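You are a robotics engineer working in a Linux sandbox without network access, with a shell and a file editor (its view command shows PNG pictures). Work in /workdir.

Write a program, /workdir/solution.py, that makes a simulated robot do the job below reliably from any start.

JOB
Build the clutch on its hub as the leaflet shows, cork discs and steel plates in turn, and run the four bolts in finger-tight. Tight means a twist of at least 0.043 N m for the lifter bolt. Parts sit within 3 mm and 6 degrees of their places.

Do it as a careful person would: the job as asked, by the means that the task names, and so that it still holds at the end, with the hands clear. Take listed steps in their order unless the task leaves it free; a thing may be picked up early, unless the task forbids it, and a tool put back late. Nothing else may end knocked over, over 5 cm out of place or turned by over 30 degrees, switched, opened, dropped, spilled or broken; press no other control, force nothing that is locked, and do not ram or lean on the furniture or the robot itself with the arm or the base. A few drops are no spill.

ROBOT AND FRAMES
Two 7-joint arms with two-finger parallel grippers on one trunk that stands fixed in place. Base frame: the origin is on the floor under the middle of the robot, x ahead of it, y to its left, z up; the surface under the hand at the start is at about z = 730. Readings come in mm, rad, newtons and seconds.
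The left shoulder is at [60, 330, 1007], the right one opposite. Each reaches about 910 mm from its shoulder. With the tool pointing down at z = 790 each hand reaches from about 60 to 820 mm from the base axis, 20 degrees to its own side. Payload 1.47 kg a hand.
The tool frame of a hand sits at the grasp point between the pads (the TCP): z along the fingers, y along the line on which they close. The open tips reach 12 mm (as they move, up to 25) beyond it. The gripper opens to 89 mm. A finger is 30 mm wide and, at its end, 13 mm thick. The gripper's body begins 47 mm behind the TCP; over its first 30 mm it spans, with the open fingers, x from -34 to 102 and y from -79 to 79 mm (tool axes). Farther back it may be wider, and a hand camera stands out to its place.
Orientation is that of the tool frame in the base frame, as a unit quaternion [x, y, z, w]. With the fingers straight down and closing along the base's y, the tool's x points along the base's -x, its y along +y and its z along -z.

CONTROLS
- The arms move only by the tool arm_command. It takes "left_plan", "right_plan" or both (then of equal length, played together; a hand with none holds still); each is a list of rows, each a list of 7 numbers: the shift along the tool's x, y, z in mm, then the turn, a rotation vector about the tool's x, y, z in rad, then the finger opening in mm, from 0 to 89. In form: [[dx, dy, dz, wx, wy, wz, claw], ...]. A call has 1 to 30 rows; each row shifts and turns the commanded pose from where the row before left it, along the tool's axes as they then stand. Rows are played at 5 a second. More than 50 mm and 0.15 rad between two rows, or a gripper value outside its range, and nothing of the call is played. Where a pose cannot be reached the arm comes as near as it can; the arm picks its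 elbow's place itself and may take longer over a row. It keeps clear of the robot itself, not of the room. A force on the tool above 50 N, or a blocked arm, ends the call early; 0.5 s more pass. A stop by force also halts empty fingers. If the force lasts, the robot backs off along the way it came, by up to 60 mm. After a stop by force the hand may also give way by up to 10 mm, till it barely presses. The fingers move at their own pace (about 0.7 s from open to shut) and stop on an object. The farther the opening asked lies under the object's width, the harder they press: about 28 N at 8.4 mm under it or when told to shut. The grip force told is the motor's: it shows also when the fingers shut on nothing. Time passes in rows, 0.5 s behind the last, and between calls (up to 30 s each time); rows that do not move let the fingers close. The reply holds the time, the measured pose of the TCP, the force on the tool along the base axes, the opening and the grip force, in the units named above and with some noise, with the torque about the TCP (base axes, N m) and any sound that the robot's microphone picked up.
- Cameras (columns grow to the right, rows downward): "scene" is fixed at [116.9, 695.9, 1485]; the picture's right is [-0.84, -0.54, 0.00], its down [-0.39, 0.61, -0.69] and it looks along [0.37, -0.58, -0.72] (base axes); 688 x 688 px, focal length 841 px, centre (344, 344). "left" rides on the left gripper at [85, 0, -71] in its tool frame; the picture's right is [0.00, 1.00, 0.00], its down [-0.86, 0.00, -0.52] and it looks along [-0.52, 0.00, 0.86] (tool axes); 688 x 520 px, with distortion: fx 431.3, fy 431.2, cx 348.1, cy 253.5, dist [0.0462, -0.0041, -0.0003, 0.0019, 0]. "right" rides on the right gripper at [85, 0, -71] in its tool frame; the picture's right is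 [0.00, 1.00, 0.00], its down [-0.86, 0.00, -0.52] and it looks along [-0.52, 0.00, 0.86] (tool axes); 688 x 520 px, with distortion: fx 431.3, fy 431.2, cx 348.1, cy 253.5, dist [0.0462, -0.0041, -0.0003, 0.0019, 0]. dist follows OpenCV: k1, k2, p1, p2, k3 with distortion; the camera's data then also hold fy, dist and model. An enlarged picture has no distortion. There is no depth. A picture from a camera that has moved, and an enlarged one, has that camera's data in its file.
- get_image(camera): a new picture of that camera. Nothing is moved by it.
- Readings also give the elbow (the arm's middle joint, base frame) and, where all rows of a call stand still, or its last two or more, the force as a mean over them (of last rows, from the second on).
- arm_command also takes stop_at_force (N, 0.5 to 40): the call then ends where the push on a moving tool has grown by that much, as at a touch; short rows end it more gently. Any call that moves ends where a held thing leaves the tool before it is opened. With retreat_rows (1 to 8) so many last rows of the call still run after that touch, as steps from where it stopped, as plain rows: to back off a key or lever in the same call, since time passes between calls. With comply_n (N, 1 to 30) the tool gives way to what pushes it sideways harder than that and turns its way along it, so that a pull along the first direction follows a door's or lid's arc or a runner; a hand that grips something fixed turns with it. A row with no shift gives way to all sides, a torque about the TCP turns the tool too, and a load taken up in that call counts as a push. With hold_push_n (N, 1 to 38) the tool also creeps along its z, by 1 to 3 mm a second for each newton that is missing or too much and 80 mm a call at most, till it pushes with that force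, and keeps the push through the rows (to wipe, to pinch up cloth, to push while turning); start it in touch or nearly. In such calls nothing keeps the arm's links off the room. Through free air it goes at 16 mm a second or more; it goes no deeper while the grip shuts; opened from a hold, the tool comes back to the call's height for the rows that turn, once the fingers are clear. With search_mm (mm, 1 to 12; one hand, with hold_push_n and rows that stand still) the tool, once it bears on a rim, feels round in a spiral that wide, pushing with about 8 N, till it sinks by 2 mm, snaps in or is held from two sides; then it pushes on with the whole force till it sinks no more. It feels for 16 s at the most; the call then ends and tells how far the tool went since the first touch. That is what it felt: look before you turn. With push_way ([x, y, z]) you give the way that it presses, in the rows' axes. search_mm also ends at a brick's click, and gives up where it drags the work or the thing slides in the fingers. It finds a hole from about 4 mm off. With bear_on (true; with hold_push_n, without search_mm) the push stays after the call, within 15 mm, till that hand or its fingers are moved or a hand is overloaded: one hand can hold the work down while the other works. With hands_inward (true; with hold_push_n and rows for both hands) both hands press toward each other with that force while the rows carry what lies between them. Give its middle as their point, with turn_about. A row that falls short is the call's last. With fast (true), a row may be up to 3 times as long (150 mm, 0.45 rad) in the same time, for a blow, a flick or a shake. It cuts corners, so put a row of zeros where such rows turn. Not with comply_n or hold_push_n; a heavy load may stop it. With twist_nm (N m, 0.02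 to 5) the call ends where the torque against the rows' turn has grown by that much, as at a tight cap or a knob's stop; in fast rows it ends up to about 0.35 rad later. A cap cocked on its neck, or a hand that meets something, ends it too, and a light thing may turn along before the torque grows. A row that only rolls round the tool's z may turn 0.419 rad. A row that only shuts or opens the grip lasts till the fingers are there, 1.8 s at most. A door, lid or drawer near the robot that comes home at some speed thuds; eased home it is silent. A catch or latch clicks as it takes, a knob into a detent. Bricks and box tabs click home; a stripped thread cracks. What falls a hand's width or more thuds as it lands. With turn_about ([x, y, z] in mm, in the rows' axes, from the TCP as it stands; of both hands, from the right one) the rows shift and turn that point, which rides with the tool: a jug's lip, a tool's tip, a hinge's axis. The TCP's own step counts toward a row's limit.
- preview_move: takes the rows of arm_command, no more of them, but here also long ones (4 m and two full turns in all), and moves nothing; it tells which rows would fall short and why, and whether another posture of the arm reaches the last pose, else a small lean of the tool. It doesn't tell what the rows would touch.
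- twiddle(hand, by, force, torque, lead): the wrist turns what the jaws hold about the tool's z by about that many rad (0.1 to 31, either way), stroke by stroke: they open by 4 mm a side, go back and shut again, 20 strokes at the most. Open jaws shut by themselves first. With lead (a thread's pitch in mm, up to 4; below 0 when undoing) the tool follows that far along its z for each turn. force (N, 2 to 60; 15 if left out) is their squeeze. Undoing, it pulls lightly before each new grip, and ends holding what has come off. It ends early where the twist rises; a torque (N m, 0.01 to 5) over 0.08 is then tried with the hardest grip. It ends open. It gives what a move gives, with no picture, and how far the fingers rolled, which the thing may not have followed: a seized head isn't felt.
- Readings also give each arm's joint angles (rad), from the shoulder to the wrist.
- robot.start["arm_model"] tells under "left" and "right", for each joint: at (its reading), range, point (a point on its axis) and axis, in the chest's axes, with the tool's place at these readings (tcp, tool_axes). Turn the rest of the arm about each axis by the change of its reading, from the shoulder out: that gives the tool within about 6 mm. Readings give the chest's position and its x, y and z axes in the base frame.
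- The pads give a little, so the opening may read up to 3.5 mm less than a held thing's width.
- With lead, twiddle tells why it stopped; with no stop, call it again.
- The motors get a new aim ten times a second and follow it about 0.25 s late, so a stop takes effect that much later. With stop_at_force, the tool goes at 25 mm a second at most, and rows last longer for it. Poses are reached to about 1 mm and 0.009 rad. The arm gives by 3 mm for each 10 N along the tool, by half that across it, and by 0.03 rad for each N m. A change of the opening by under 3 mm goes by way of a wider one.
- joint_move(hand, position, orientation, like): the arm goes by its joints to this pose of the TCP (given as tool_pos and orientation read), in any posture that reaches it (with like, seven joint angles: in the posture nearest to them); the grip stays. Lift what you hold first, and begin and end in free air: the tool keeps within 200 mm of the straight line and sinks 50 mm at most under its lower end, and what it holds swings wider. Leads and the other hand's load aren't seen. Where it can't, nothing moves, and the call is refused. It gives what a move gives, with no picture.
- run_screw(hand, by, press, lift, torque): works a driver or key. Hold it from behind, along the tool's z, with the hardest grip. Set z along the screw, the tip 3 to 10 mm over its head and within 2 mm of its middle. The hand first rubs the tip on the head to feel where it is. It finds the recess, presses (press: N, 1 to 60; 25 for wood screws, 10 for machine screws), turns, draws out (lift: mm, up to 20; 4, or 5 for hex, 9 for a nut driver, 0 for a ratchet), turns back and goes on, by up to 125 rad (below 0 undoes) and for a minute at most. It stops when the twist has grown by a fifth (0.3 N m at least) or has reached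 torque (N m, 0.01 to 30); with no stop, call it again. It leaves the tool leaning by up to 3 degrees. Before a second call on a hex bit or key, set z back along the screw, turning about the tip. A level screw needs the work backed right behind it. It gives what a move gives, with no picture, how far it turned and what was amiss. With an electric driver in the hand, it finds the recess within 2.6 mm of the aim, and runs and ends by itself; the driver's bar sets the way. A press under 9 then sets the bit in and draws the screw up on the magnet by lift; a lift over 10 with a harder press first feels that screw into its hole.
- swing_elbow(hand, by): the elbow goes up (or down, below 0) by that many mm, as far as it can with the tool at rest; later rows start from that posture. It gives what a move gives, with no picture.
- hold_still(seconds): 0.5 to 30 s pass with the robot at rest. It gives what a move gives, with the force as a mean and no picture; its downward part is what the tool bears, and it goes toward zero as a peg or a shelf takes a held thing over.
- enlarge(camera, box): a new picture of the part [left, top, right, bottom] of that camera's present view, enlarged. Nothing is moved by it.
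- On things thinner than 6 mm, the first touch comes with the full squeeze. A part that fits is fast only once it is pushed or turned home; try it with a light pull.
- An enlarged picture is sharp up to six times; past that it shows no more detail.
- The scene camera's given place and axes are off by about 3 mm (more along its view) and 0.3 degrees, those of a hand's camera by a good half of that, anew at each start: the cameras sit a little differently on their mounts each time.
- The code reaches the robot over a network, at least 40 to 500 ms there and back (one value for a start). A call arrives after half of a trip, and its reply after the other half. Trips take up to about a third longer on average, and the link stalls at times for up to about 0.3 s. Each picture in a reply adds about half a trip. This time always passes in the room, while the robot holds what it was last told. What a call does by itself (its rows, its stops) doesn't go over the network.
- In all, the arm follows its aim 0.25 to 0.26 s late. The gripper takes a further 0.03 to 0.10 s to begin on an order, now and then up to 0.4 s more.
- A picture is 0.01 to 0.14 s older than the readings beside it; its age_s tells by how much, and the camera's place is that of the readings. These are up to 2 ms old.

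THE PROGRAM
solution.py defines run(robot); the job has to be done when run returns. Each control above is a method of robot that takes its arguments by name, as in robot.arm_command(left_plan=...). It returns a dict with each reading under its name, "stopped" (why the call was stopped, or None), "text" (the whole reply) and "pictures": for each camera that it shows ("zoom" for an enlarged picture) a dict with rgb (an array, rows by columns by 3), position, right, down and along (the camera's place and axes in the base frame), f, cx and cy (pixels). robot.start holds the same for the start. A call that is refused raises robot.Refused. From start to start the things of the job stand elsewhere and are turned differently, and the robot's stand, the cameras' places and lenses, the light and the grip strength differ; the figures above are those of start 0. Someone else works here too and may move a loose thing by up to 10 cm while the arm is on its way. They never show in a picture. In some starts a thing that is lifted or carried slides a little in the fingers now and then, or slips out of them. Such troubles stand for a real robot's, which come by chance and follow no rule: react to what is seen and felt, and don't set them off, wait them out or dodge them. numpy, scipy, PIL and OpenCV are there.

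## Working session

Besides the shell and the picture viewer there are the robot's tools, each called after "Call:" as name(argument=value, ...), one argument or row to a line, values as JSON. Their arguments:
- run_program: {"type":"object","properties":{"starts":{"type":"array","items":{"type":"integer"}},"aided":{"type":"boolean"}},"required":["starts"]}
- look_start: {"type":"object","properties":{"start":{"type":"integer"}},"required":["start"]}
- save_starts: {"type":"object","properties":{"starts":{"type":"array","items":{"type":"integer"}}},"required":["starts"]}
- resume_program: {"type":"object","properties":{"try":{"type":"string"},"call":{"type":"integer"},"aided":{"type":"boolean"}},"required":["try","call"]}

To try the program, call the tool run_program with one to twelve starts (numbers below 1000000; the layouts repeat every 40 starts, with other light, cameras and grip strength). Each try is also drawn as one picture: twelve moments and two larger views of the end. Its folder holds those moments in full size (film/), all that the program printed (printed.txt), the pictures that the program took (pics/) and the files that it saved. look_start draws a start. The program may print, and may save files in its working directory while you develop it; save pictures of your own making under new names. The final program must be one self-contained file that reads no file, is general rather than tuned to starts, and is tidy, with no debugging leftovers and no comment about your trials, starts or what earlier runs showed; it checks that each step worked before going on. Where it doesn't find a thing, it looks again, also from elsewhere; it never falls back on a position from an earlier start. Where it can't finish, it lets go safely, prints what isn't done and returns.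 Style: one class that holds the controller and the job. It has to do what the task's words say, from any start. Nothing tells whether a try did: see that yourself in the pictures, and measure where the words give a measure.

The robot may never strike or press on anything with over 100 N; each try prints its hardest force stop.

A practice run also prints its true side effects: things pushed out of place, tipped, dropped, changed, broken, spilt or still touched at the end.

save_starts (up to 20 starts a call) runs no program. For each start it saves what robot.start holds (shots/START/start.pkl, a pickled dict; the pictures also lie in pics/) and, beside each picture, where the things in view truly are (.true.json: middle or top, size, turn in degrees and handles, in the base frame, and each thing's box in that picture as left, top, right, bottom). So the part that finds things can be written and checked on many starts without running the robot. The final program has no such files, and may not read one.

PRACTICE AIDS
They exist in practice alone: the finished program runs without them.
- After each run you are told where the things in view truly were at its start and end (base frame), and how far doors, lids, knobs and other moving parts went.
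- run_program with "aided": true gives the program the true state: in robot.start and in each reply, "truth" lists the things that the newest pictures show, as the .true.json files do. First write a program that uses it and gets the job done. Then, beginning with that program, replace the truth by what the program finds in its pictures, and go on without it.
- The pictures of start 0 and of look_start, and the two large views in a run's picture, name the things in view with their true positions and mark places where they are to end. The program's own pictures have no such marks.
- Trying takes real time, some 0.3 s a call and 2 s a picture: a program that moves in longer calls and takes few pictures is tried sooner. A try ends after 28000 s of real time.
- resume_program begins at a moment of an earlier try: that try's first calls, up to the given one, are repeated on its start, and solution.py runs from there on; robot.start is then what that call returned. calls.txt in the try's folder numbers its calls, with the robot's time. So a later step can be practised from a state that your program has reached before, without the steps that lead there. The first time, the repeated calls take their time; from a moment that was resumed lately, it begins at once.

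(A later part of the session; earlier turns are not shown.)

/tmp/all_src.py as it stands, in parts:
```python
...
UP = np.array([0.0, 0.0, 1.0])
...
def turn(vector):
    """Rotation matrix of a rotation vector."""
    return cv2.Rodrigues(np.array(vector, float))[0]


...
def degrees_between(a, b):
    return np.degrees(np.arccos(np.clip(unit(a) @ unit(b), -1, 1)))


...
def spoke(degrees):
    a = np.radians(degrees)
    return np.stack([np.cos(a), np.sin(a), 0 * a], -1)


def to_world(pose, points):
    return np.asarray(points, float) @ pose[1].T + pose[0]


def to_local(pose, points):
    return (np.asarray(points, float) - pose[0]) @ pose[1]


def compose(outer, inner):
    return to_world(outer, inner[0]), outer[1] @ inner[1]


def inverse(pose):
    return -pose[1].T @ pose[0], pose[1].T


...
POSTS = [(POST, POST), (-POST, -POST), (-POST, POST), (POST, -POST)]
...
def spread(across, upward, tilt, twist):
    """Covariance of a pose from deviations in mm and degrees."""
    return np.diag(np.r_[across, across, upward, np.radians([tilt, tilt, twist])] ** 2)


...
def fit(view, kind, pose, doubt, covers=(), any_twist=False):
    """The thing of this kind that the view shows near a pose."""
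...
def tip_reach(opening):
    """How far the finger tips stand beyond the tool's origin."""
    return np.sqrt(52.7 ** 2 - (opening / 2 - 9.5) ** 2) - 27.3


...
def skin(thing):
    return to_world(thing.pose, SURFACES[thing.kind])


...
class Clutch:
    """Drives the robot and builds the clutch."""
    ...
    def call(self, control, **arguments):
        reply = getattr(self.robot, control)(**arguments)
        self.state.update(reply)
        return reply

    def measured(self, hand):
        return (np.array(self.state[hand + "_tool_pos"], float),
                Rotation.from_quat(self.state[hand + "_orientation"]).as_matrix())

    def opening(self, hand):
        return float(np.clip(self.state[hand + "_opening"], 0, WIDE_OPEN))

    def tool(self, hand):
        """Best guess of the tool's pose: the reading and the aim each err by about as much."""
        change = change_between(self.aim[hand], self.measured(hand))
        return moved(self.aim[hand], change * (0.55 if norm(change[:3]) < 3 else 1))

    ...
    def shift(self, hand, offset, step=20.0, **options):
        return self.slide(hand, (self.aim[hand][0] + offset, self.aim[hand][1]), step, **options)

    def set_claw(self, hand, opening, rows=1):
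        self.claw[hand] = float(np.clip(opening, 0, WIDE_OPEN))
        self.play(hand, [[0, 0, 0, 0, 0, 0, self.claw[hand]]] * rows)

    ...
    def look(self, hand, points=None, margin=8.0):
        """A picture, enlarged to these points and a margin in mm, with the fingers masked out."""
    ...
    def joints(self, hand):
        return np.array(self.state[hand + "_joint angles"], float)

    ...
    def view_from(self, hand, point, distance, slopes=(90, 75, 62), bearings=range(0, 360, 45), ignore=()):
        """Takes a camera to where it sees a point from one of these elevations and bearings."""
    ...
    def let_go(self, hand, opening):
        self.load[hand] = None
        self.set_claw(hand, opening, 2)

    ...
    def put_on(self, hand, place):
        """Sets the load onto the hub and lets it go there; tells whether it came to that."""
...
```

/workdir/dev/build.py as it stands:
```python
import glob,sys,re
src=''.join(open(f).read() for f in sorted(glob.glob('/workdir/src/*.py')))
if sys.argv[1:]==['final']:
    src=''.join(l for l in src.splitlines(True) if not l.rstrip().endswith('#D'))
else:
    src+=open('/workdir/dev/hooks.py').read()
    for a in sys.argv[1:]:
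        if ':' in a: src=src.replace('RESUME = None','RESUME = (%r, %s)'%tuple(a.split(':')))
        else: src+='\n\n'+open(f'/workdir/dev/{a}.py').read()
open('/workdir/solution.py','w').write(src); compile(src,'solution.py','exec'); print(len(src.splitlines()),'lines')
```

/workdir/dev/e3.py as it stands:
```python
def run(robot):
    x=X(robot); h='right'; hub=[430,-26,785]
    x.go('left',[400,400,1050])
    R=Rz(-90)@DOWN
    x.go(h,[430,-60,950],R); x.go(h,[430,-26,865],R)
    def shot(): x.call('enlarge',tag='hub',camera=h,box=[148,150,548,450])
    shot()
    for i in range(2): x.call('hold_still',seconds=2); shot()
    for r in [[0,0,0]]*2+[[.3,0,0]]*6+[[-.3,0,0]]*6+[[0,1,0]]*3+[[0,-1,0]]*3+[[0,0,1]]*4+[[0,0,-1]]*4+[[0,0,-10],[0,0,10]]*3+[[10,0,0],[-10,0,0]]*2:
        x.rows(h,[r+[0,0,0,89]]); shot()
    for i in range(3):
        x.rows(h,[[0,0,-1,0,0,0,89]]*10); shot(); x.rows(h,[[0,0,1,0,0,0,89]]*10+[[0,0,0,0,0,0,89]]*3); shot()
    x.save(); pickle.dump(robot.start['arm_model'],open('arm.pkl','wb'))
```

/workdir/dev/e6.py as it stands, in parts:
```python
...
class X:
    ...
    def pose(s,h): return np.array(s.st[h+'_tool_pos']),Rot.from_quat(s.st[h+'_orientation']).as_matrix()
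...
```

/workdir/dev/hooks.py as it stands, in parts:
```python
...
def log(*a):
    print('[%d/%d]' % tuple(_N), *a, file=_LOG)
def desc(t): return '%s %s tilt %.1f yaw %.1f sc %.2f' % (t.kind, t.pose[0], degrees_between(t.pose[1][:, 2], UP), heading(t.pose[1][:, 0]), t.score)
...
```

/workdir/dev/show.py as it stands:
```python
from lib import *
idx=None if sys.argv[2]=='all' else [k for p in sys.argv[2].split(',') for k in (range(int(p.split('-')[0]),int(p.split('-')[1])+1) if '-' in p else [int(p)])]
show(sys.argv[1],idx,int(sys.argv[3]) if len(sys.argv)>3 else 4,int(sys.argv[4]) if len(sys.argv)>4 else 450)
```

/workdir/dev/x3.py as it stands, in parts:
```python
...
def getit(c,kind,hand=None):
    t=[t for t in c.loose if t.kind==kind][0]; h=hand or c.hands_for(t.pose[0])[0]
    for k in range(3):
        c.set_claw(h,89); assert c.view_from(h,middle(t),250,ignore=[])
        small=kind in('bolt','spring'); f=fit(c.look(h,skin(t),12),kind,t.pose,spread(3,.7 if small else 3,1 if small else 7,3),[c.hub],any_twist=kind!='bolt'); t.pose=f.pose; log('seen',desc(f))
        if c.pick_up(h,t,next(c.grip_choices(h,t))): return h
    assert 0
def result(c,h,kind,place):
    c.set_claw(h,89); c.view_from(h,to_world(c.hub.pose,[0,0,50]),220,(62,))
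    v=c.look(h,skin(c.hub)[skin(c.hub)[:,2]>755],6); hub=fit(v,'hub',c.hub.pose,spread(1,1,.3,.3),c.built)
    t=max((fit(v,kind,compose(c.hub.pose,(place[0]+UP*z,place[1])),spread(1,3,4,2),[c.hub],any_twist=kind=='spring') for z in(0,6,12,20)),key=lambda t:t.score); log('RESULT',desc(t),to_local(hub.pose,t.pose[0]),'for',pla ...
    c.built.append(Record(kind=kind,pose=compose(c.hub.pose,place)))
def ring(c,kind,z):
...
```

View /workdir/view/a.png

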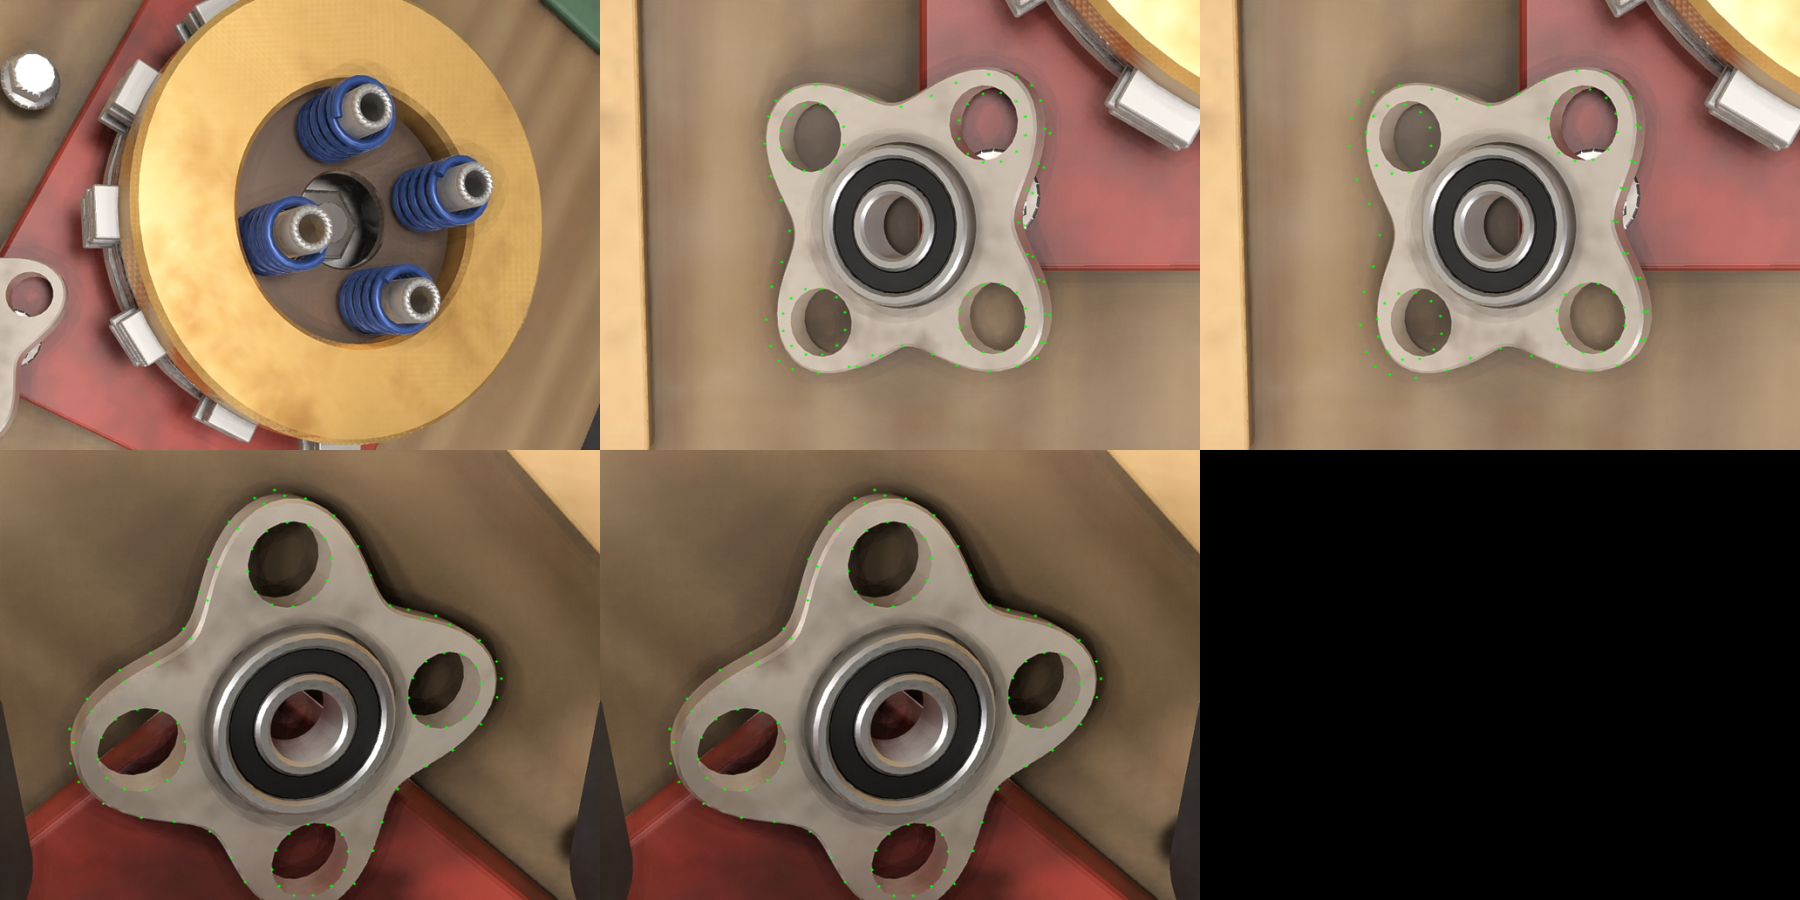

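```bash
cd /workdir && python3 - <<'EOF'
s=open('dev/x3.py').read()
s=s.replace("small=kind in('bolt','spring'); f=fit(c.look(h,skin(t),12),kind,t.pose,spread(3,.7 if small else 3,1 if small else 7,3),[c.hub],any_twist=kind!='bolt')",
"small=kind in('bolt','spring'); v=c.look(h,skin(t),12); f=max((fit(v,kind,(t.pose[0],R),spread(3,.7 if small else 3,1 if small else 7,3),[c.hub],any_twist=kind!='bolt') for R in [np.eye(3)]+[turn(.3*spoke(a*60.)) for a in range(6) if kind=='star']),key=attrgetter('score'))")
s=s.replace("any_twist=kind=='spring') for z in(0,6,12,20)),key=lambda t:t.score); log('RESULT',desc(t),to_local(hub.pose,t.pose[0]),'for',place[0])\n    c.built.append(Record(kind=kind,pose=compose(c.hub.pose,place)))",
"any_twist=kind=='spring') for z in(0,6,12,20)),key=lambda t:t.score); log('RESULT',desc(t),to_local(hub.pose,t.pose[0]),'for',place[0])\n    c.built.append(Record(kind=kind,pose=compose(c.hub.pose,place if kind!='star' else compose(inverse(hub.pose),t.pose))))")
open('dev/x3.py','w').write(s)
EOF
cat > dev/x5.py <<'EOF'
def run(robot):
    c=Clutch(robot); c.built.append(Record(kind='spring',pose=compose(c.hub.pose,(np.array([*POSTS[3],46.5]),np.eye(3)))))
    kind='star'; h=getit(c,kind); place=(UP*68.5,np.eye(3))
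    log('PUT',c.put_on(h,place)); c.let_go(h,c.opening(h)+7); c.shift(h,UP*25,5); result(c,h,kind,place)
    h=getit(c,'bolt'); place=(np.array([*POSTS[0],57.6]),np.eye(3)); log('PUT',c.put_on(h,place)); c.look(h,skin(c.built[-1]),12); c.call('hold_still',seconds=.5); c.look(h)
EOF
python3 dev/build.py x3 x5 031_start0:377; grep -n "^37[5-9]" runs/031_start0/calls.txt
```

```text
1231 lines
375:375 460.6 s arm_command
376:376 462.2 s arm_command
377:377 463.6 s arm_command
378:378 465.3 s joint_move
379:379 465.4 s enlarge
```

Call:
resume_program(
  try="031_start0",
  call=377,
)

```text
start 0: the program ran to its end; ended at 512 s after 46 calls; force stops 0; side effects: cl bolt2 is still touched; picture: runs/032_start0/film.png
truly, at the start (base frame, mm): cork clutch disc middle [474.0, 383.0, 744.0], turned 106.0 degrees; steel clutch plate middle [481.0, -411.0, 741.0], turned -176.0 degrees; cork clutch disc middle [396.0, 196.0, 744.0], turned 178.0 degrees; steel clutch plate middle [370.0, -107.0, 738.0], turned -40.0 degrees; cork clutch disc middle [597.0, 355.0, 741.0], turned -44.0 degrees; steel clutch plate middle [563.0, -309.0, 741.0], turned -100.0 degrees; cork clutch disc middle [503.0, 240.0, 744.0], turned -172.0 degrees; gold pressure plate middle [418.0, -262.0, 749.0], turned 74.0 degrees; blue coil spring middle [515.0, -84.0, 741.0], turned -16.0 degrees; blue coil spring middle [641.0, -110.0, 747.0], turned 123.0 degrees; blue coil spring middle [672.0, 117.0, 741.0], turned -106.0 degrees; blue coil spring middle [618.0, 57.0, 747.0], turned -165.0 degrees; star plate middle [493.0, 38.0, 743.0], turned 93.0 degrees; lifter bolt middle [718.0, -96.0, 741.0], turned 109.0 degrees; lifter bolt middle [332.0, 49.0, 741.0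], turned 38.0 degrees; lifter bolt middle [709.0, -281.0, 741.0], turned 83.0 degrees
truly, at the end (base frame, mm): cork clutch disc middle [430.0, -25.0, 775.0], turned 0.0 degrees; steel clutch plate middle [430.0, -24.0, 773.0], turned -89.0 degrees; cork clutch disc middle [430.0, -25.0, 766.0], turned 91.0 degrees; steel clutch plate middle [429.0, -25.0, 778.0], turned -31.0 degrees; cork clutch disc middle [429.0, -26.0, 780.0], turned -90.0 degrees; steel clutch plate middle [430.0, -25.0, 769.0], turned -29.0 degrees; cork clutch disc middle [430.0, -25.0, 771.0], turned -151.0 degrees; gold pressure plate middle [430.0, -25.0, 788.0], turned 90.0 degrees; blue coil spring middle [445.0, -11.0, 795.0], turned -17.0 degrees; blue coil spring middle [416.0, -10.0, 795.0], turned 156.0 degrees; blue coil spring middle [445.0, -41.0, 795.0], turned -135.0 degrees; blue coil spring middle [416.0, -40.0, 795.0], turned 179.0 degrees; star plate middle [430.0, -25.0, 810.0], turned 90.0 degrees; lifter bolt middle [718.0, -96.0, 741.0], turned 109.0 degrees; lifter bolt middle [445.0, -10.0, 816.0], turned 66.0 degrees; lifter bolt middle [709.0, -281.0, 741.0], turned 83.0 degrees
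```

```bash
cd /workdir && grep -v -E "travel (left|right)" runs/032_start0/log.txt | cut -c1-370; cd dev;  python3 show.py 032 all 5 380
```

```text
[380/1] seen star [491.61  36.65 739.6 ] tilt 23.7 yaw 2.8 sc 0.77
[380/1] grip left star cost 0.1 room 3.9 at [492.61  36.7  741.89] below 2.0 width 46.4 z [-0.4  -0.02 -0.92] of 7
[384/2]   again star [490.84  37.78 739.  ] tilt 23.7 yaw 2.8 sc 0.79 moved [-0.77  1.12 -0.6 ]
[386/3]   again star [490.73  37.48 738.93] tilt 23.7 yaw 2.8 sc 0.75 moved [-0.11 -0.3  -0.06]
[386/3]   close in [ 0.52  0.36 -0.14] depth 1.9 of 2.0 aside 0.3 push -0.4
[387/3]   shut 47.0 27.9 [-0.6, 0.0, 0.9]
[389/4]   load sc 0.73 slid [ 0.1  -0.44 -0.    0.96  0.37 -0.19] opening 47.0 27.6
[389/4] turns [(21.0, 69.1), (21.3, 69.1), (22.3, 69.1), (22.7, 69.1)]
[393/5]   load sc 0.71 slid [ 0.19 -0.02  0.1   0.07 -0.07  0.16] opening 47.0 27.0
[393/5]   miss [ 2.31 -0.68 -0.46  0.19  0.1   0.01] hub [-2.17 -0.12  0.38] sc 0.43 F [-1.0, -0.2, -0.5]
[395/6]   load sc 0.72 slid [ 0.02  0.01 -0.01  0.06  0.02  0.05] opening 47.0 27.6
[395/6]   miss [ 1.22 -1.32 -0.43 -0.03 -0.08 -0.06] hub [-1.85  1.27  0.45] sc 0.36 F [0.5, 0.1, -0.4]
[397/7]   load sc 0.72 slid [ 0.06  0.01 -0.06  0.    0.05 -0.02] opening 47.0 27.2
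[397/7]   miss [ 0.15 -0.56 -0.34 -0.05 -0.11 -0.01] hub [-1.73  1.08  0.37] sc 0.37 F [-0.6, -0.5, -0.3]
[398/7]   sank 4.1 of 4.5 [0.2, -0.5, 0.1]
[398/7] PUT True
[403/8] RESULT star [430.17 -25.06 807.06] tilt 0.4 yaw -0.0 sc 0.82 [ 0.42 -0.15 68.21] for [ 0.   0.  68.5]
[406/9] seen bolt [332.26  49.57 730.02] tilt 0.0 yaw -0.0 sc 0.66
[406/9] grip left bolt cost 0.0 room 10.0 at [332.26  49.58 749.02] below 3.3 width 11 z [-0. -0. -1.] of 23
[410/10]   again bolt [332.23  48.93 729.7 ] tilt 1.2 yaw -0.0 sc 0.56 moved [-0.03 -0.64 -0.32]
[412/11]   again bolt [332.33  49.63 730.23] tilt 1.2 yaw -0.0 sc 0.47 moved [0.1  0.69 0.53]
[412/11]   close in [-0.73 -0.79 -1.15] depth 4.5 of 3.3 aside 0.5 push 0.2
[413/11]   shut 11.7 28.0 [-0.5, 0.4, -0.9]
[415/12]   load sc 0.55 slid [-0.04  0.09  0.16  1.18 -1.77  0.01] opening 11.7 27.4
[415/12] turns [(15.8, 62.6), (15.8, 62.6), (15.9, 62.6), (15.9, 62.6)]
[419/13]   load sc 0.64 slid [-0.2   0.01 -0.17  0.13  0.85  0.02] opening 11.7 27.7
[419/13]   miss [ 0.19  0.42  0.03 -0.73 -0.35 -0.  ] hub [-0.62 -0.09 -0.03] sc 0.77 F [0.4, 0.2, 0.3]
[420/13] arm_command STOP stopped in row 8 (left hand): touch
[420/13]   sank 8.0 of 14.0 [0.7, -0.3, 0.2]
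[420/13] PUT True
```

View /workdir/view/a.png

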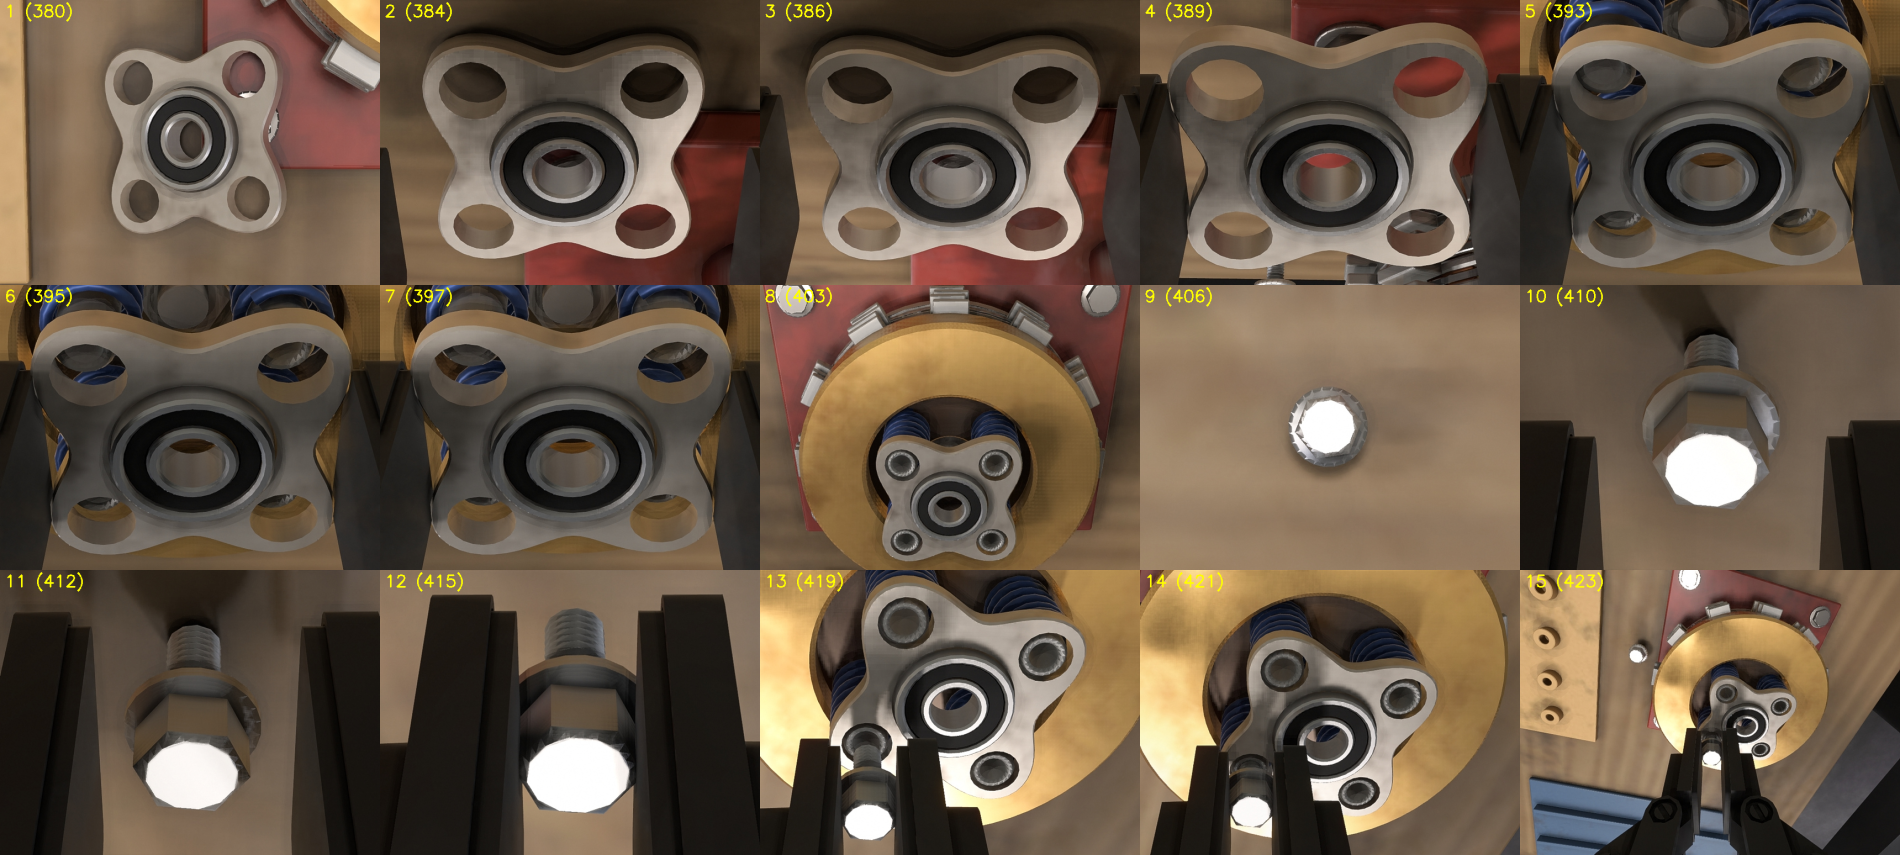

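```bash
cd /workdir && cat > dev/x5.py <<'EOF'
def run(robot):
    c=Clutch(robot); h='left'; star=c.built[-1]
    def see():
        b=Record(kind='bolt',pose=compose(c.tool(h),c.load[h].held)); v=c.look(h,skin(star),8); f=fit(v,'bolt',b.pose,spread(.7,2,1,1)); s=fit(v,'star',star.pose,spread(1,1,3,1),[f])
        log(desc(f),to_local(c.hub.pose,f.pose[0]),desc(s),'tool',to_local(c.hub.pose,c.measured(h)[0]),c.state[h+'_force'],c.state[h+'_torque'],c.opening(h),np.degrees(c.joints(h)[6]))
    see()
    for k in range(5):
        r=c.call('twiddle',hand=h,by=25,force=15,torque=0.07,lead=1.0); c.aim[h]=c.measured(h); see()
        if k==0: log(r['text'])
EOF
python3 dev/build.py x3 x5 032_start0:422
```

```text
1235 lines
```

Call:
resume_program(
  try="032_start0",
  call=422,
)

```text
start 0: the program ran to its end; ended at 683 s after 11 calls; force stops 0; side effects: none; picture: runs/033_start0/film.png
truly, at the start (base frame, mm): cork clutch disc middle [474.0, 383.0, 744.0], turned 106.0 degrees; steel clutch plate middle [481.0, -411.0, 741.0], turned -176.0 degrees; cork clutch disc middle [396.0, 196.0, 744.0], turned 178.0 degrees; steel clutch plate middle [370.0, -107.0, 738.0], turned -40.0 degrees; cork clutch disc middle [597.0, 355.0, 741.0], turned -44.0 degrees; steel clutch plate middle [563.0, -309.0, 741.0], turned -100.0 degrees; cork clutch disc middle [503.0, 240.0, 744.0], turned -172.0 degrees; gold pressure plate middle [418.0, -262.0, 749.0], turned 74.0 degrees; blue coil spring middle [515.0, -84.0, 741.0], turned -16.0 degrees; blue coil spring middle [641.0, -110.0, 747.0], turned 123.0 degrees; blue coil spring middle [672.0, 117.0, 741.0], turned -106.0 degrees; blue coil spring middle [618.0, 57.0, 747.0], turned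 -165.0 degrees; star plate middle [493.0, 38.0, 743.0], turned 93.0 degrees; lifter bolt middle [718.0, -96.0, 741.0], turned 109.0 degrees; lifter bolt middle [332.0, 49.0, 741.0], turned 38.0 degrees; lifter bolt middle [709.0, -281.0, 741.0], turned 83.0 degrees
truly, at the end (base frame, mm): cork clutch disc middle [430.0, -25.0, 775.0], turned 0.0 degrees; steel clutch plate middle [430.0, -24.0, 773.0], turned -89.0 degrees; cork clutch disc middle [430.0, -25.0, 766.0], turned 91.0 degrees; steel clutch plate middle [429.0, -25.0, 778.0], turned -31.0 degrees; cork clutch disc middle [429.0, -26.0, 780.0], turned -90.0 degrees; steel clutch plate middle [430.0, -25.0, 769.0], turned -29.0 degrees; cork clutch disc middle [430.0, -25.0, 771.0], turned -151.0 degrees; gold pressure plate middle [430.0, -25.0, 788.0], turned 90.0 degrees; blue coil spring middle [445.0, -11.0, 795.0], turned -17.0 degrees; blue coil spring middle [416.0, -10.0, 795.0], turned 156.0 degrees; blue coil spring middle [445.0, -41.0, 795.0], turned -135.0 degrees; blue coil spring middle [416.0, -40.0, 795.0], turned 179.0 degrees; star plate middle [430.0, -25.0, 810.0], turned 90.0 degrees; lifter bolt middle [718.0, -96.0, 741.0], turned 109.0 degrees; lifter bolt middle [445.0, -10.0, 810.0], turned 51.0 degrees; lifter bolt middle [709.0, -281.0, 741.0], turned 83.0 degrees
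```

```bash
cd /workdir && cut -c1-470 runs/033_start0/log.txt; tail -11 runs/033_start0/calls.txt; cd dev;  python3 show.py 033 all 6 320
```

```text
[423/1] bolt [444.99  -9.91 806.73] tilt 0.6 yaw 29.9 sc 0.59 [15.19 15.69 68.73] star [430.34 -24.3  806.85] tilt 0.5 yaw 0.3 sc 0.78 tool [ 15.3  15.3 108.4] [1.2, 0.2, -0.2] [0.02, 0.01, 0.01] 11.3 -36.49741154983344
[424/1] fingers rolled: 18.5 | strokes: 7
[425/2] bolt [444.48 -11.44 802.09] tilt 3.3 yaw -130.2 sc 0.49 [14.68 14.16 64.09] star [429.96 -25.1  806.27] tilt 0.2 yaw 0.3 sc 0.76 tool [ 14.9  16.  105.9] [0.1, 0.0, -0.3] [0.0, -0.01, 0.0] 18.0 -175.382381089545
[425/2] t: 575.8
left_tool_pos: [444.7, -9.6, 843.9]
left_orientation: [0.462, 0.887, -0.013, 0.002]
left_force: [0.1, 0.0, -0.3]
left_mean force: [0.06, -0.11, -0.06]
left_torque: [0.0, -0.01, 0.0]
left_opening: 18.0
left_finger_force: 0.1
left_joint angles: [-0.154, 0.473, 0.937, 2.028, -0.469, 0.866, -3.061]
left_elbow: [223.6, 314.7, 1254.2]
right_tool_pos: [429.7, -316.0, 960.8]
right_orientation: [1.0, 0.001, -0.001, -0.001]
right_force: [-0.3, 0.9, 0.6]
right_mean force: [-0.02, -0.05, 0.01]
right_torque: [0.01, -0.01, 0.0]
right_opening: 88.7
right_finger_force: 0.0
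right_joint angles: [0.017, -0.323, 0.016, 2.388, 0.007, 1.08, 0.026]
right_elbow: [16.8, -327.8, 1299.0]
chest position: [1.0, 0.2, 1007.4]
chest axes: [[1.0, 0.0, 0.0], [0.0, 1.0, 0.0], [0.0, 0.0, 1.0]]
fingers rolled: 18.5
strokes: 7
[426/2] fingers rolled: 18.85 | strokes: 7
[427/3] bolt [444.08 -11.27 797.63] tilt 2.9 yaw -131.2 sc 0.55 [14.28 14.33 59.63] star [429.52 -24.8  805.6 ] tilt 0.2 yaw 0.3 sc 0.79 tool [ 14.7  16.  102. ] [-0.1, -0.2, 0.2] [0.0, 0.03, -0.02] 16.0 -175.3250853100319
[428/3] twiddle STOP the twist at the wrist rose to the torque asked for
[428/3] fingers rolled: 0.192 | strokes: 2 | stopped: the twist at the wrist rose to the torque asked for
[429/4] bolt [444.04  -9.88 798.42] tilt 0.5 yaw 34.1 sc 0.47 [14.24 15.72 60.42] star [429.74 -24.98 806.32] tilt 0.9 yaw 0.0 sc 0.78 tool [ 14.7  16.  102.4] [0.3, -0.6, -1.1] [0.01, 0.01, -0.01] 16.0 -23.605861159389917
[430/4] twiddle STOP the twist at the wrist rose to the torque asked for
[430/4] fingers rolled: 0.0 | strokes: 2 | stopped: the twist at the wrist rose to the torque asked for
[431/5] bolt [444.14  -9.91 798.18] tilt 0.3 yaw 33.5 sc 0.48 [14.34 15.69 60.18] star [429.8  -24.88 806.16] tilt 1.0 yaw -0.1 sc 0.81 tool [ 14.7  16.1 102.4] [0.9, 0.4, 0.3] [-0.02, -0.04, -0.03] 16.0 -24.006931615981493
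[432/5] twiddle STOP the twist at the wrist rose to the torque asked for
[432/5] fingers rolled: 0.0 | strokes: 2 | stopped: the twist at the wrist rose to the torque asked for
[433/6] bolt [444.16  -9.86 798.27] tilt 0.3 yaw 33.4 sc 0.49 [14.36 15.74 60.27] star [429.83 -24.85 806.22] tilt 0.9 yaw -0.0 sc 0.79 tool [ 14.7  16.1 102.5] [0.0, -0.2, -0.5] [0.0, -0.02, -0.01] 16.0 -24.17881895452074
423 516.8 s enlarge
424 575.8 s twiddle
425 575.9 s enlarge
426 643.0 s twiddle
427 643.1 s enlarge
428 661.3 s twiddle
429 661.4 s enlarge
430 672.3 s twiddle
431 672.4 s enlarge
432 682.7 s twiddle
433 682.8 s enlarge
```

View /workdir/view/a.png

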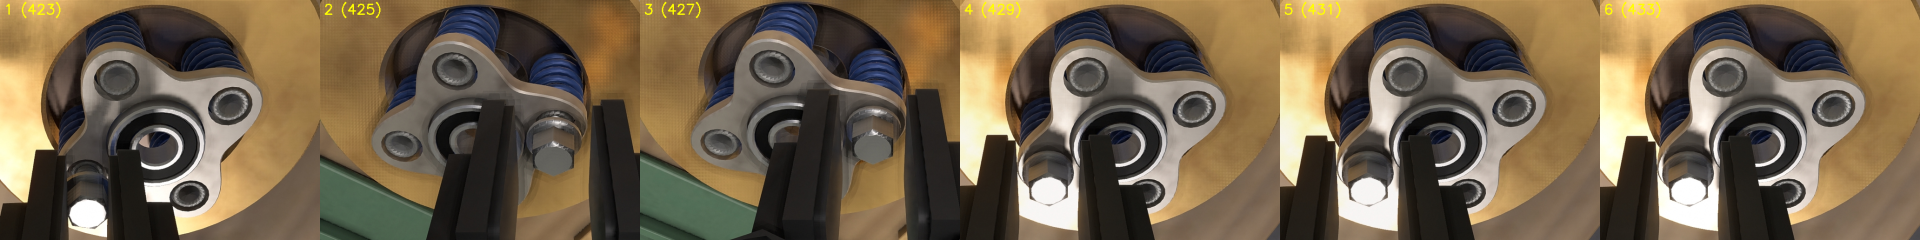

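```bash
cd /workdir && cat > dev/x5.py <<'EOF'
def run(robot):
    c=Clutch(robot); h='left'; star=c.built[-1]; c.load[h]=None; c.claw[h]=18; c.aim[h]=c.measured(h); p=c.aim[h]
    c.shift(h,UP*40); c.set_claw(h,89)
    b=to_world(c.hub.pose,[*POSTS[0],75])
    for bearing in (135,):
        log(c.view_from(h,b,190,(22,30),(bearing,))); v=c.look(h,b,22)
        f=fit(v,'bolt',(b-15*UP,np.eye(3)),spread(.7,2,1,1)); s=fit(v,'star',star.pose,spread(1,1,3,1),[f]); log(desc(f),desc(s))
EOF
python3 dev/build.py x3 x5 033_start0:432
```

```text
1233 lines
```

Call:
resume_program(
  try="033_start0",
  call=432,
)

```text
start 0: the program ran to its end; ended at 689 s after 4 calls; force stops 0; side effects: none; picture: runs/034_start0/film.png
truly, at the start (base frame, mm): cork clutch disc middle [474.0, 383.0, 744.0], turned 106.0 degrees; steel clutch plate middle [481.0, -411.0, 741.0], turned -176.0 degrees; cork clutch disc middle [396.0, 196.0, 744.0], turned 178.0 degrees; steel clutch plate middle [370.0, -107.0, 738.0], turned -40.0 degrees; cork clutch disc middle [597.0, 355.0, 741.0], turned -44.0 degrees; steel clutch plate middle [563.0, -309.0, 741.0], turned -100.0 degrees; cork clutch disc middle [503.0, 240.0, 744.0], turned -172.0 degrees; gold pressure plate middle [418.0, -262.0, 749.0], turned 74.0 degrees; blue coil spring middle [515.0, -84.0, 741.0], turned -16.0 degrees; blue coil spring middle [641.0, -110.0, 747.0], turned 123.0 degrees; blue coil spring middle [672.0, 117.0, 741.0], turned -106.0 degrees; blue coil spring middle [618.0, 57.0, 747.0], turned -165.0 degrees; star plate middle [493.0, 38.0, 743.0], turned 93.0 degrees; lifter bolt middle [718.0, -96.0, 741.0], turned 109.0 degrees; lifter bolt middle [332.0, 49.0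, 741.0], turned 38.0 degrees; lifter bolt middle [709.0, -281.0, 741.0], turned 83.0 degrees
truly, at the end (base frame, mm): cork clutch disc middle [430.0, -25.0, 775.0], turned 0.0 degrees; cork clutch disc middle [430.0, -25.0, 766.0], turned 91.0 degrees; cork clutch disc middle [429.0, -26.0, 780.0], turned -90.0 degrees; steel clutch plate middle [430.0, -25.0, 769.0], turned -29.0 degrees; cork clutch disc middle [430.0, -25.0, 771.0], turned -151.0 degrees; gold pressure plate middle [430.0, -25.0, 788.0], turned 90.0 degrees; blue coil spring middle [445.0, -11.0, 795.0], turned -17.0 degrees; blue coil spring middle [416.0, -10.0, 795.0], turned 156.0 degrees; blue coil spring middle [445.0, -41.0, 795.0], turned -135.0 degrees; blue coil spring middle [416.0, -40.0, 795.0], turned 179.0 degrees; star plate middle [430.0, -25.0, 810.0], turned 90.0 degrees; lifter bolt middle [718.0, -96.0, 741.0], turned 109.0 degrees; lifter bolt middle [445.0, -10.0, 810.0], turned 51.0 degrees; lifter bolt middle [709.0, -281.0, 741.0], turned 83.0 degrees; lifter bolt middle [504.0, -25.0, 741.0], turned 7.0 degrees; ribbed drain board middle [490.0, -291.0, 736.0], turned -91.0 degrees
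```

```bash
cd /workdir && cut -c1-470 runs/034_start0/log.txt; cd dev;  python3 show.py 034 all 1 900
```

```text
[434/0] travel left 1 [418.79  64.85 880.85] [ 30.  -8.  -0. 152. 113.  29.  97.]
[435/0] True
[436/1] bolt [444.87 -10.52 798.58] tilt 0.2 yaw -0.0 sc 0.41 star [430.53 -25.45 806.1 ] tilt 0.6 yaw 0.2 sc 0.82
```

View /workdir/view/a.png

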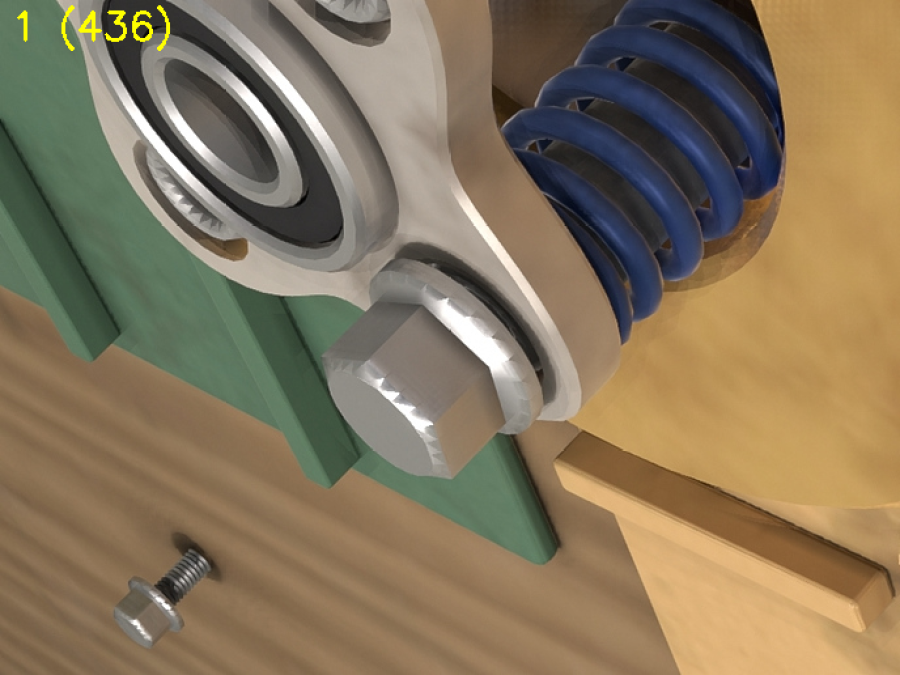

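```bash
cd /workdir && cat > dev/x5.py <<'EOF'
def run(robot):
    c=Clutch(robot); h='left'; star=c.built[-1]; c.load[h]=None; c.claw[h]=18; c.aim[h]=c.measured(h); p=c.aim[h]
    for up,tq in ((1.8,.07),(.5,.07),(0,.12)):
        c.shift(h,UP*up); log(to_local(c.hub.pose,c.measured(h)[0]))
        r=c.call('twiddle',hand=h,by=15,force=15,torque=tq,lead=1.0); c.aim[h]=c.measured(h); log(to_local(c.hub.pose,c.measured(h)[0]),[k for k in r if not k.startswith(('left','right','chest'))])
    c.shift(h,UP*40); c.set_claw(h,89)
    b=to_world(c.hub.pose,[*POSTS[0],75])
    log(c.view_from(h,b,190,(22,30),(135,))); v=c.look(h,b,22)
    f=fit(v,'bolt',(b-15*UP,np.eye(3)),spread(.7,2,1,1)); s=fit(v,'star',star.pose,spread(1,1,3,1),[f]); log(desc(f),desc(s))
EOF
python3 dev/build.py x3 x5 033_start0:432
```

```text
1235 lines
```

Call:
resume_program(
  try="033_start0",
  call=432,
)

```text
start 0: the program ran to its end; ended at 699 s after 10 calls; force stops 0; side effects: none; picture: runs/035_start0/film.png
truly, at the start (base frame, mm): cork clutch disc middle [474.0, 383.0, 744.0], turned 106.0 degrees; steel clutch plate middle [481.0, -411.0, 741.0], turned -176.0 degrees; cork clutch disc middle [396.0, 196.0, 744.0], turned 178.0 degrees; steel clutch plate middle [370.0, -107.0, 738.0], turned -40.0 degrees; cork clutch disc middle [597.0, 355.0, 741.0], turned -44.0 degrees; steel clutch plate middle [563.0, -309.0, 741.0], turned -100.0 degrees; cork clutch disc middle [503.0, 240.0, 744.0], turned -172.0 degrees; gold pressure plate middle [418.0, -262.0, 749.0], turned 74.0 degrees; blue coil spring middle [515.0, -84.0, 741.0], turned -16.0 degrees; blue coil spring middle [641.0, -110.0, 747.0], turned 123.0 degrees; blue coil spring middle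 [672.0, 117.0, 741.0], turned -106.0 degrees; blue coil spring middle [618.0, 57.0, 747.0], turned -165.0 degrees; star plate middle [493.0, 38.0, 743.0], turned 93.0 degrees; lifter bolt middle [718.0, -96.0, 741.0], turned 109.0 degrees; lifter bolt middle [332.0, 49.0, 741.0], turned 38.0 degrees; lifter bolt middle [709.0, -281.0, 741.0], turned 83.0 degrees
truly, at the end (base frame, mm): cork clutch disc middle [430.0, -25.0, 775.0], turned 0.0 degrees; cork clutch disc middle [430.0, -25.0, 766.0], turned 91.0 degrees; cork clutch disc middle [429.0, -26.0, 780.0], turned -90.0 degrees; steel clutch plate middle [430.0, -25.0, 769.0], turned -29.0 degrees; cork clutch disc middle [430.0, -25.0, 771.0], turned -151.0 degrees; gold pressure plate middle [430.0, -25.0, 788.0], turned 90.0 degrees; blue coil spring middle [445.0, -11.0, 795.0], turned -17.0 degrees; blue coil spring middle [416.0, -10.0, 795.0], turned 156.0 degrees; blue coil spring middle [445.0, -41.0, 795.0], turned -135.0 degrees; blue coil spring middle [416.0, -40.0, 795.0], turned 179.0 degrees; star plate middle [430.0, -25.0, 810.0], turned 90.0 degrees; lifter bolt middle [718.0, -96.0, 741.0], turned 109.0 degrees; lifter bolt middle [445.0, -10.0, 810.0], turned 51.0 degrees; lifter bolt middle [709.0, -281.0, 741.0], turned 83.0 degrees; lifter bolt middle [504.0, -25.0, 741.0], turned 7.0 degrees; ribbed drain board middle [490.0, -291.0, 736.0], turned -91.0 degrees
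```

```bash
cd /workdir && cut -c1-470 runs/035_start0/log.txt; cd dev;  python3 show.py 035 all 1 700
```

```text
[433/0] [ 15.4  16.6 106.4]
[434/0] twiddle STOP the grip shut on nothing
[434/0] fingers rolled: 0.0 | strokes: 0 | stopped: the grip shut on nothing
[434/0] [ 14.4  17.  106.3] ['stopped', 'text', 't', 'fingers rolled', 'strokes', 'pictures']
[435/0] [ 14.4  17.2 106.7]
[436/0] twiddle STOP the jaws are shut, and hold nothing
[436/0] fingers rolled: 0.0 | strokes: 0 | stopped: the jaws are shut, and hold nothing
[436/0] [ 14.2  16.7 106.8] ['stopped', 'text', 't', 'fingers rolled', 'strokes', 'pictures']
[437/0] [ 14.2  16.7 106.8]
[438/0] twiddle STOP the jaws are shut, and hold nothing
[438/0] fingers rolled: 0.0 | strokes: 0 | stopped: the jaws are shut, and hold nothing
[438/0] [ 14.2  16.7 106.8] ['stopped', 'text', 't', 'fingers rolled', 'strokes', 'pictures']
[440/0] travel left 1 [418.79  64.85 880.85] [ 30.  -8.  -0. 152. 113.  29.  97.]
[441/0] True
[442/1] bolt [444.51 -10.9  798.82] tilt 0.1 yaw -0.0 sc 0.42 star [430.07 -25.91 806.26] tilt 0.8 yaw -0.0 sc 0.83
```

View /workdir/view/a.png

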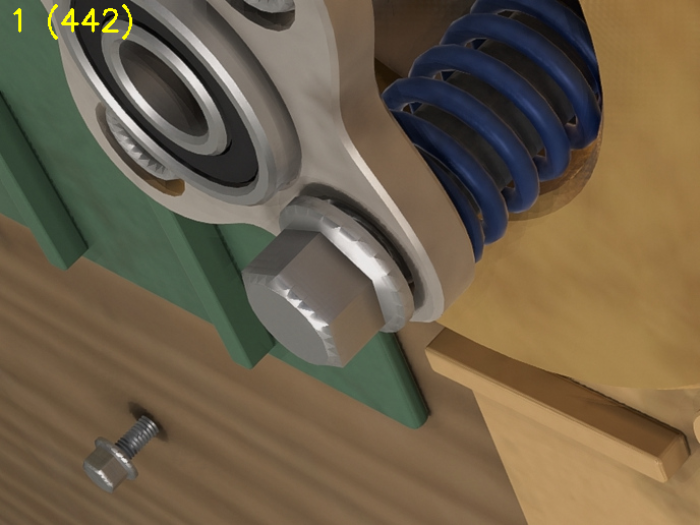

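```bash
cd /workdir && cat > dev/x5.py <<'EOF'
def run(robot):
    c=Clutch(robot); h='left'; star=c.built[-1]; c.load[h]=None; c.claw[h]=18; c.aim[h]=c.measured(h); p=c.aim[h]
    def see():
        v=c.look(h,skin(star),8); b=Record(kind='bolt',pose=compose(c.hub.pose,(np.array([*POSTS[0],60.5]),np.eye(3)))); s=fit(v,'star',star.pose,spread(1,1,1,1),[b])
        tip=to_local(s.pose,to_world(v.tool,[0,0,tip_reach(11)])); log('tip in star',tip,'tilt %.1f'%degrees_between(s.pose[1][:,2],UP),c.state[h+'_force'],c.state[h+'_torque']); return tip
    see()
    for want,tq in ((10,.07),(9.3,.07),(9.3,.12)):
        for k in range(6):
            tip=see()
            if abs(tip[2]-want)<.45: break
            c.shift(h,(np.array([*POSTS[0],want])-tip)*.8)
        r=c.call('twiddle',hand=h,by=15,force=15,torque=tq,lead=1.0); c.aim[h]=c.measured(h); c.claw[h]=18; see()
    c.shift(h,UP*40); c.set_claw(h,89)
    b=to_world(c.hub.pose,[*POSTS[0],75])
    log(c.view_from(h,b,190,(22,30),(135,))); v=c.look(h,b,22)
    f=fit(v,'bolt',(b-15*UP,np.eye(3)),spread(.7,2,1,1)); s=fit(v,'star',star.pose,spread(1,1,3,1),[f]); log(desc(f),desc(s))
EOF
python3 dev/build.py x3 x5 033_start0:432
```

```text
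1242 lines
```

Call:
resume_program(
  try="033_start0",
  call=432,
)

```text
start 0: the program ran to its end; ended at 723 s after 14 calls; force stops 0; side effects: none; picture: runs/036_start0/film.png
truly, at the start (base frame, mm): cork clutch disc middle [474.0, 383.0, 744.0], turned 106.0 degrees; steel clutch plate middle [481.0, -411.0, 741.0], turned -176.0 degrees; cork clutch disc middle [396.0, 196.0, 744.0], turned 178.0 degrees; steel clutch plate middle [370.0, -107.0, 738.0], turned -40.0 degrees; cork clutch disc middle [597.0, 355.0, 741.0], turned -44.0 degrees; steel clutch plate middle [563.0, -309.0, 741.0], turned -100.0 degrees; cork clutch disc middle [503.0, 240.0, 744.0], turned -172.0 degrees; gold pressure plate middle [418.0, -262.0, 749.0], turned 74.0 degrees; blue coil spring middle [515.0, -84.0, 741.0], turned -16.0 degrees; blue coil spring middle [641.0, -110.0, 747.0], turned 123.0 degrees; blue coil spring middle [672.0, 117.0, 741.0], turned -106.0 degrees; blue coil spring middle [618.0, 57.0, 747.0], turned -165.0 degrees; star plate middle [493.0, 38.0, 743.0], turned 93.0 degrees; lifter bolt middle [718.0, -96.0, 741.0], turned 109.0 degrees; lifter bolt middle [332.0, 49.0, 741.0], turned 38.0 degrees; lifter bolt middle [709.0, -281.0, 741.0], turned 83.0 degrees
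truly, at the end (base frame, mm): cork clutch disc middle [430.0, -25.0, 775.0], turned 0.0 degrees; cork clutch disc middle [430.0, -25.0, 766.0], turned 91.0 degrees; cork clutch disc middle [429.0, -26.0, 780.0], turned -90.0 degrees; steel clutch plate middle [430.0, -25.0, 769.0], turned -29.0 degrees; cork clutch disc middle [430.0, -25.0, 771.0], turned -151.0 degrees; gold pressure plate middle [430.0, -25.0, 788.0], turned 90.0 degrees; blue coil spring middle [445.0, -11.0, 795.0], turned -17.0 degrees; blue coil spring middle [416.0, -10.0, 795.0], turned 156.0 degrees; blue coil spring middle [445.0, -41.0, 795.0], turned -135.0 degrees; blue coil spring middle [416.0, -40.0, 795.0], turned 179.0 degrees; star plate middle [430.0, -25.0, 810.0], turned 90.0 degrees; lifter bolt middle [718.0, -96.0, 741.0], turned 109.0 degrees; lifter bolt middle [445.0, -10.0, 810.0], turned 51.0 degrees; lifter bolt middle [709.0, -281.0, 741.0], turned 83.0 degrees; lifter bolt middle [504.0, -25.0, 741.0], turned 7.0 degrees; ribbed drain board middle [490.0, -291.0, 736.0], turned -91.0 degrees
```

```bash
cd /workdir && cut -c1-470 runs/036_start0/log.txt
```

```text
[433/1] tip in star [14.64 14.51  9.75] tilt 0.4 [0.6, 0.6, -0.5] [-0.01, 0.01, 0.0]
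[434/2] tip in star [14.66 14.55  9.75] tilt 0.4 [0.6, 0.6, -0.5] [-0.01, 0.01, 0.0]
[435/2] twiddle STOP the twist at the wrist rose to the torque asked for
[435/2] fingers rolled: 0.0 | strokes: 2 | stopped: the twist at the wrist rose to the torque asked for
[436/3] tip in star [14.63 14.5   9.72] tilt 0.5 [0.6, -0.2, 0.8] [-0.02, 0.0, 0.01]
[437/4] tip in star [14.66 14.51  9.73] tilt 0.5 [0.6, -0.2, 0.8] [-0.02, 0.0, 0.01]
[438/4] twiddle STOP the twist at the wrist rose to the torque asked for
[438/4] fingers rolled: 0.0 | strokes: 2 | stopped: the twist at the wrist rose to the torque asked for
[439/5] tip in star [14.67 14.46  9.73] tilt 0.5 [0.4, -0.2, 0.0] [-0.01, -0.01, 0.0]
[440/6] tip in star [14.67 14.45  9.74] tilt 0.5 [0.4, -0.2, 0.0] [-0.01, -0.01, 0.0]
[441/6] twiddle STOP the twist at the wrist rose to the torque asked for
[441/6] fingers rolled: 0.017 | strokes: 2 | stopped: the twist at the wrist rose to the torque asked for
[442/7] tip in star [14.73 14.24  9.75] tilt 0.4 [0.7, -0.5, -0.1] [0.02, 0.04, -0.03]
[444/7] travel left 1 [418.79  64.85 880.85] [ 30.  -8.  -0. 152. 113.  29.  97.]
[445/7] True
[446/8] bolt [444.67 -10.72 798.34] tilt 0.2 yaw -0.0 sc 0.40 star [430.19 -25.62 805.87] tilt 0.8 yaw -0.1 sc 0.81
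```

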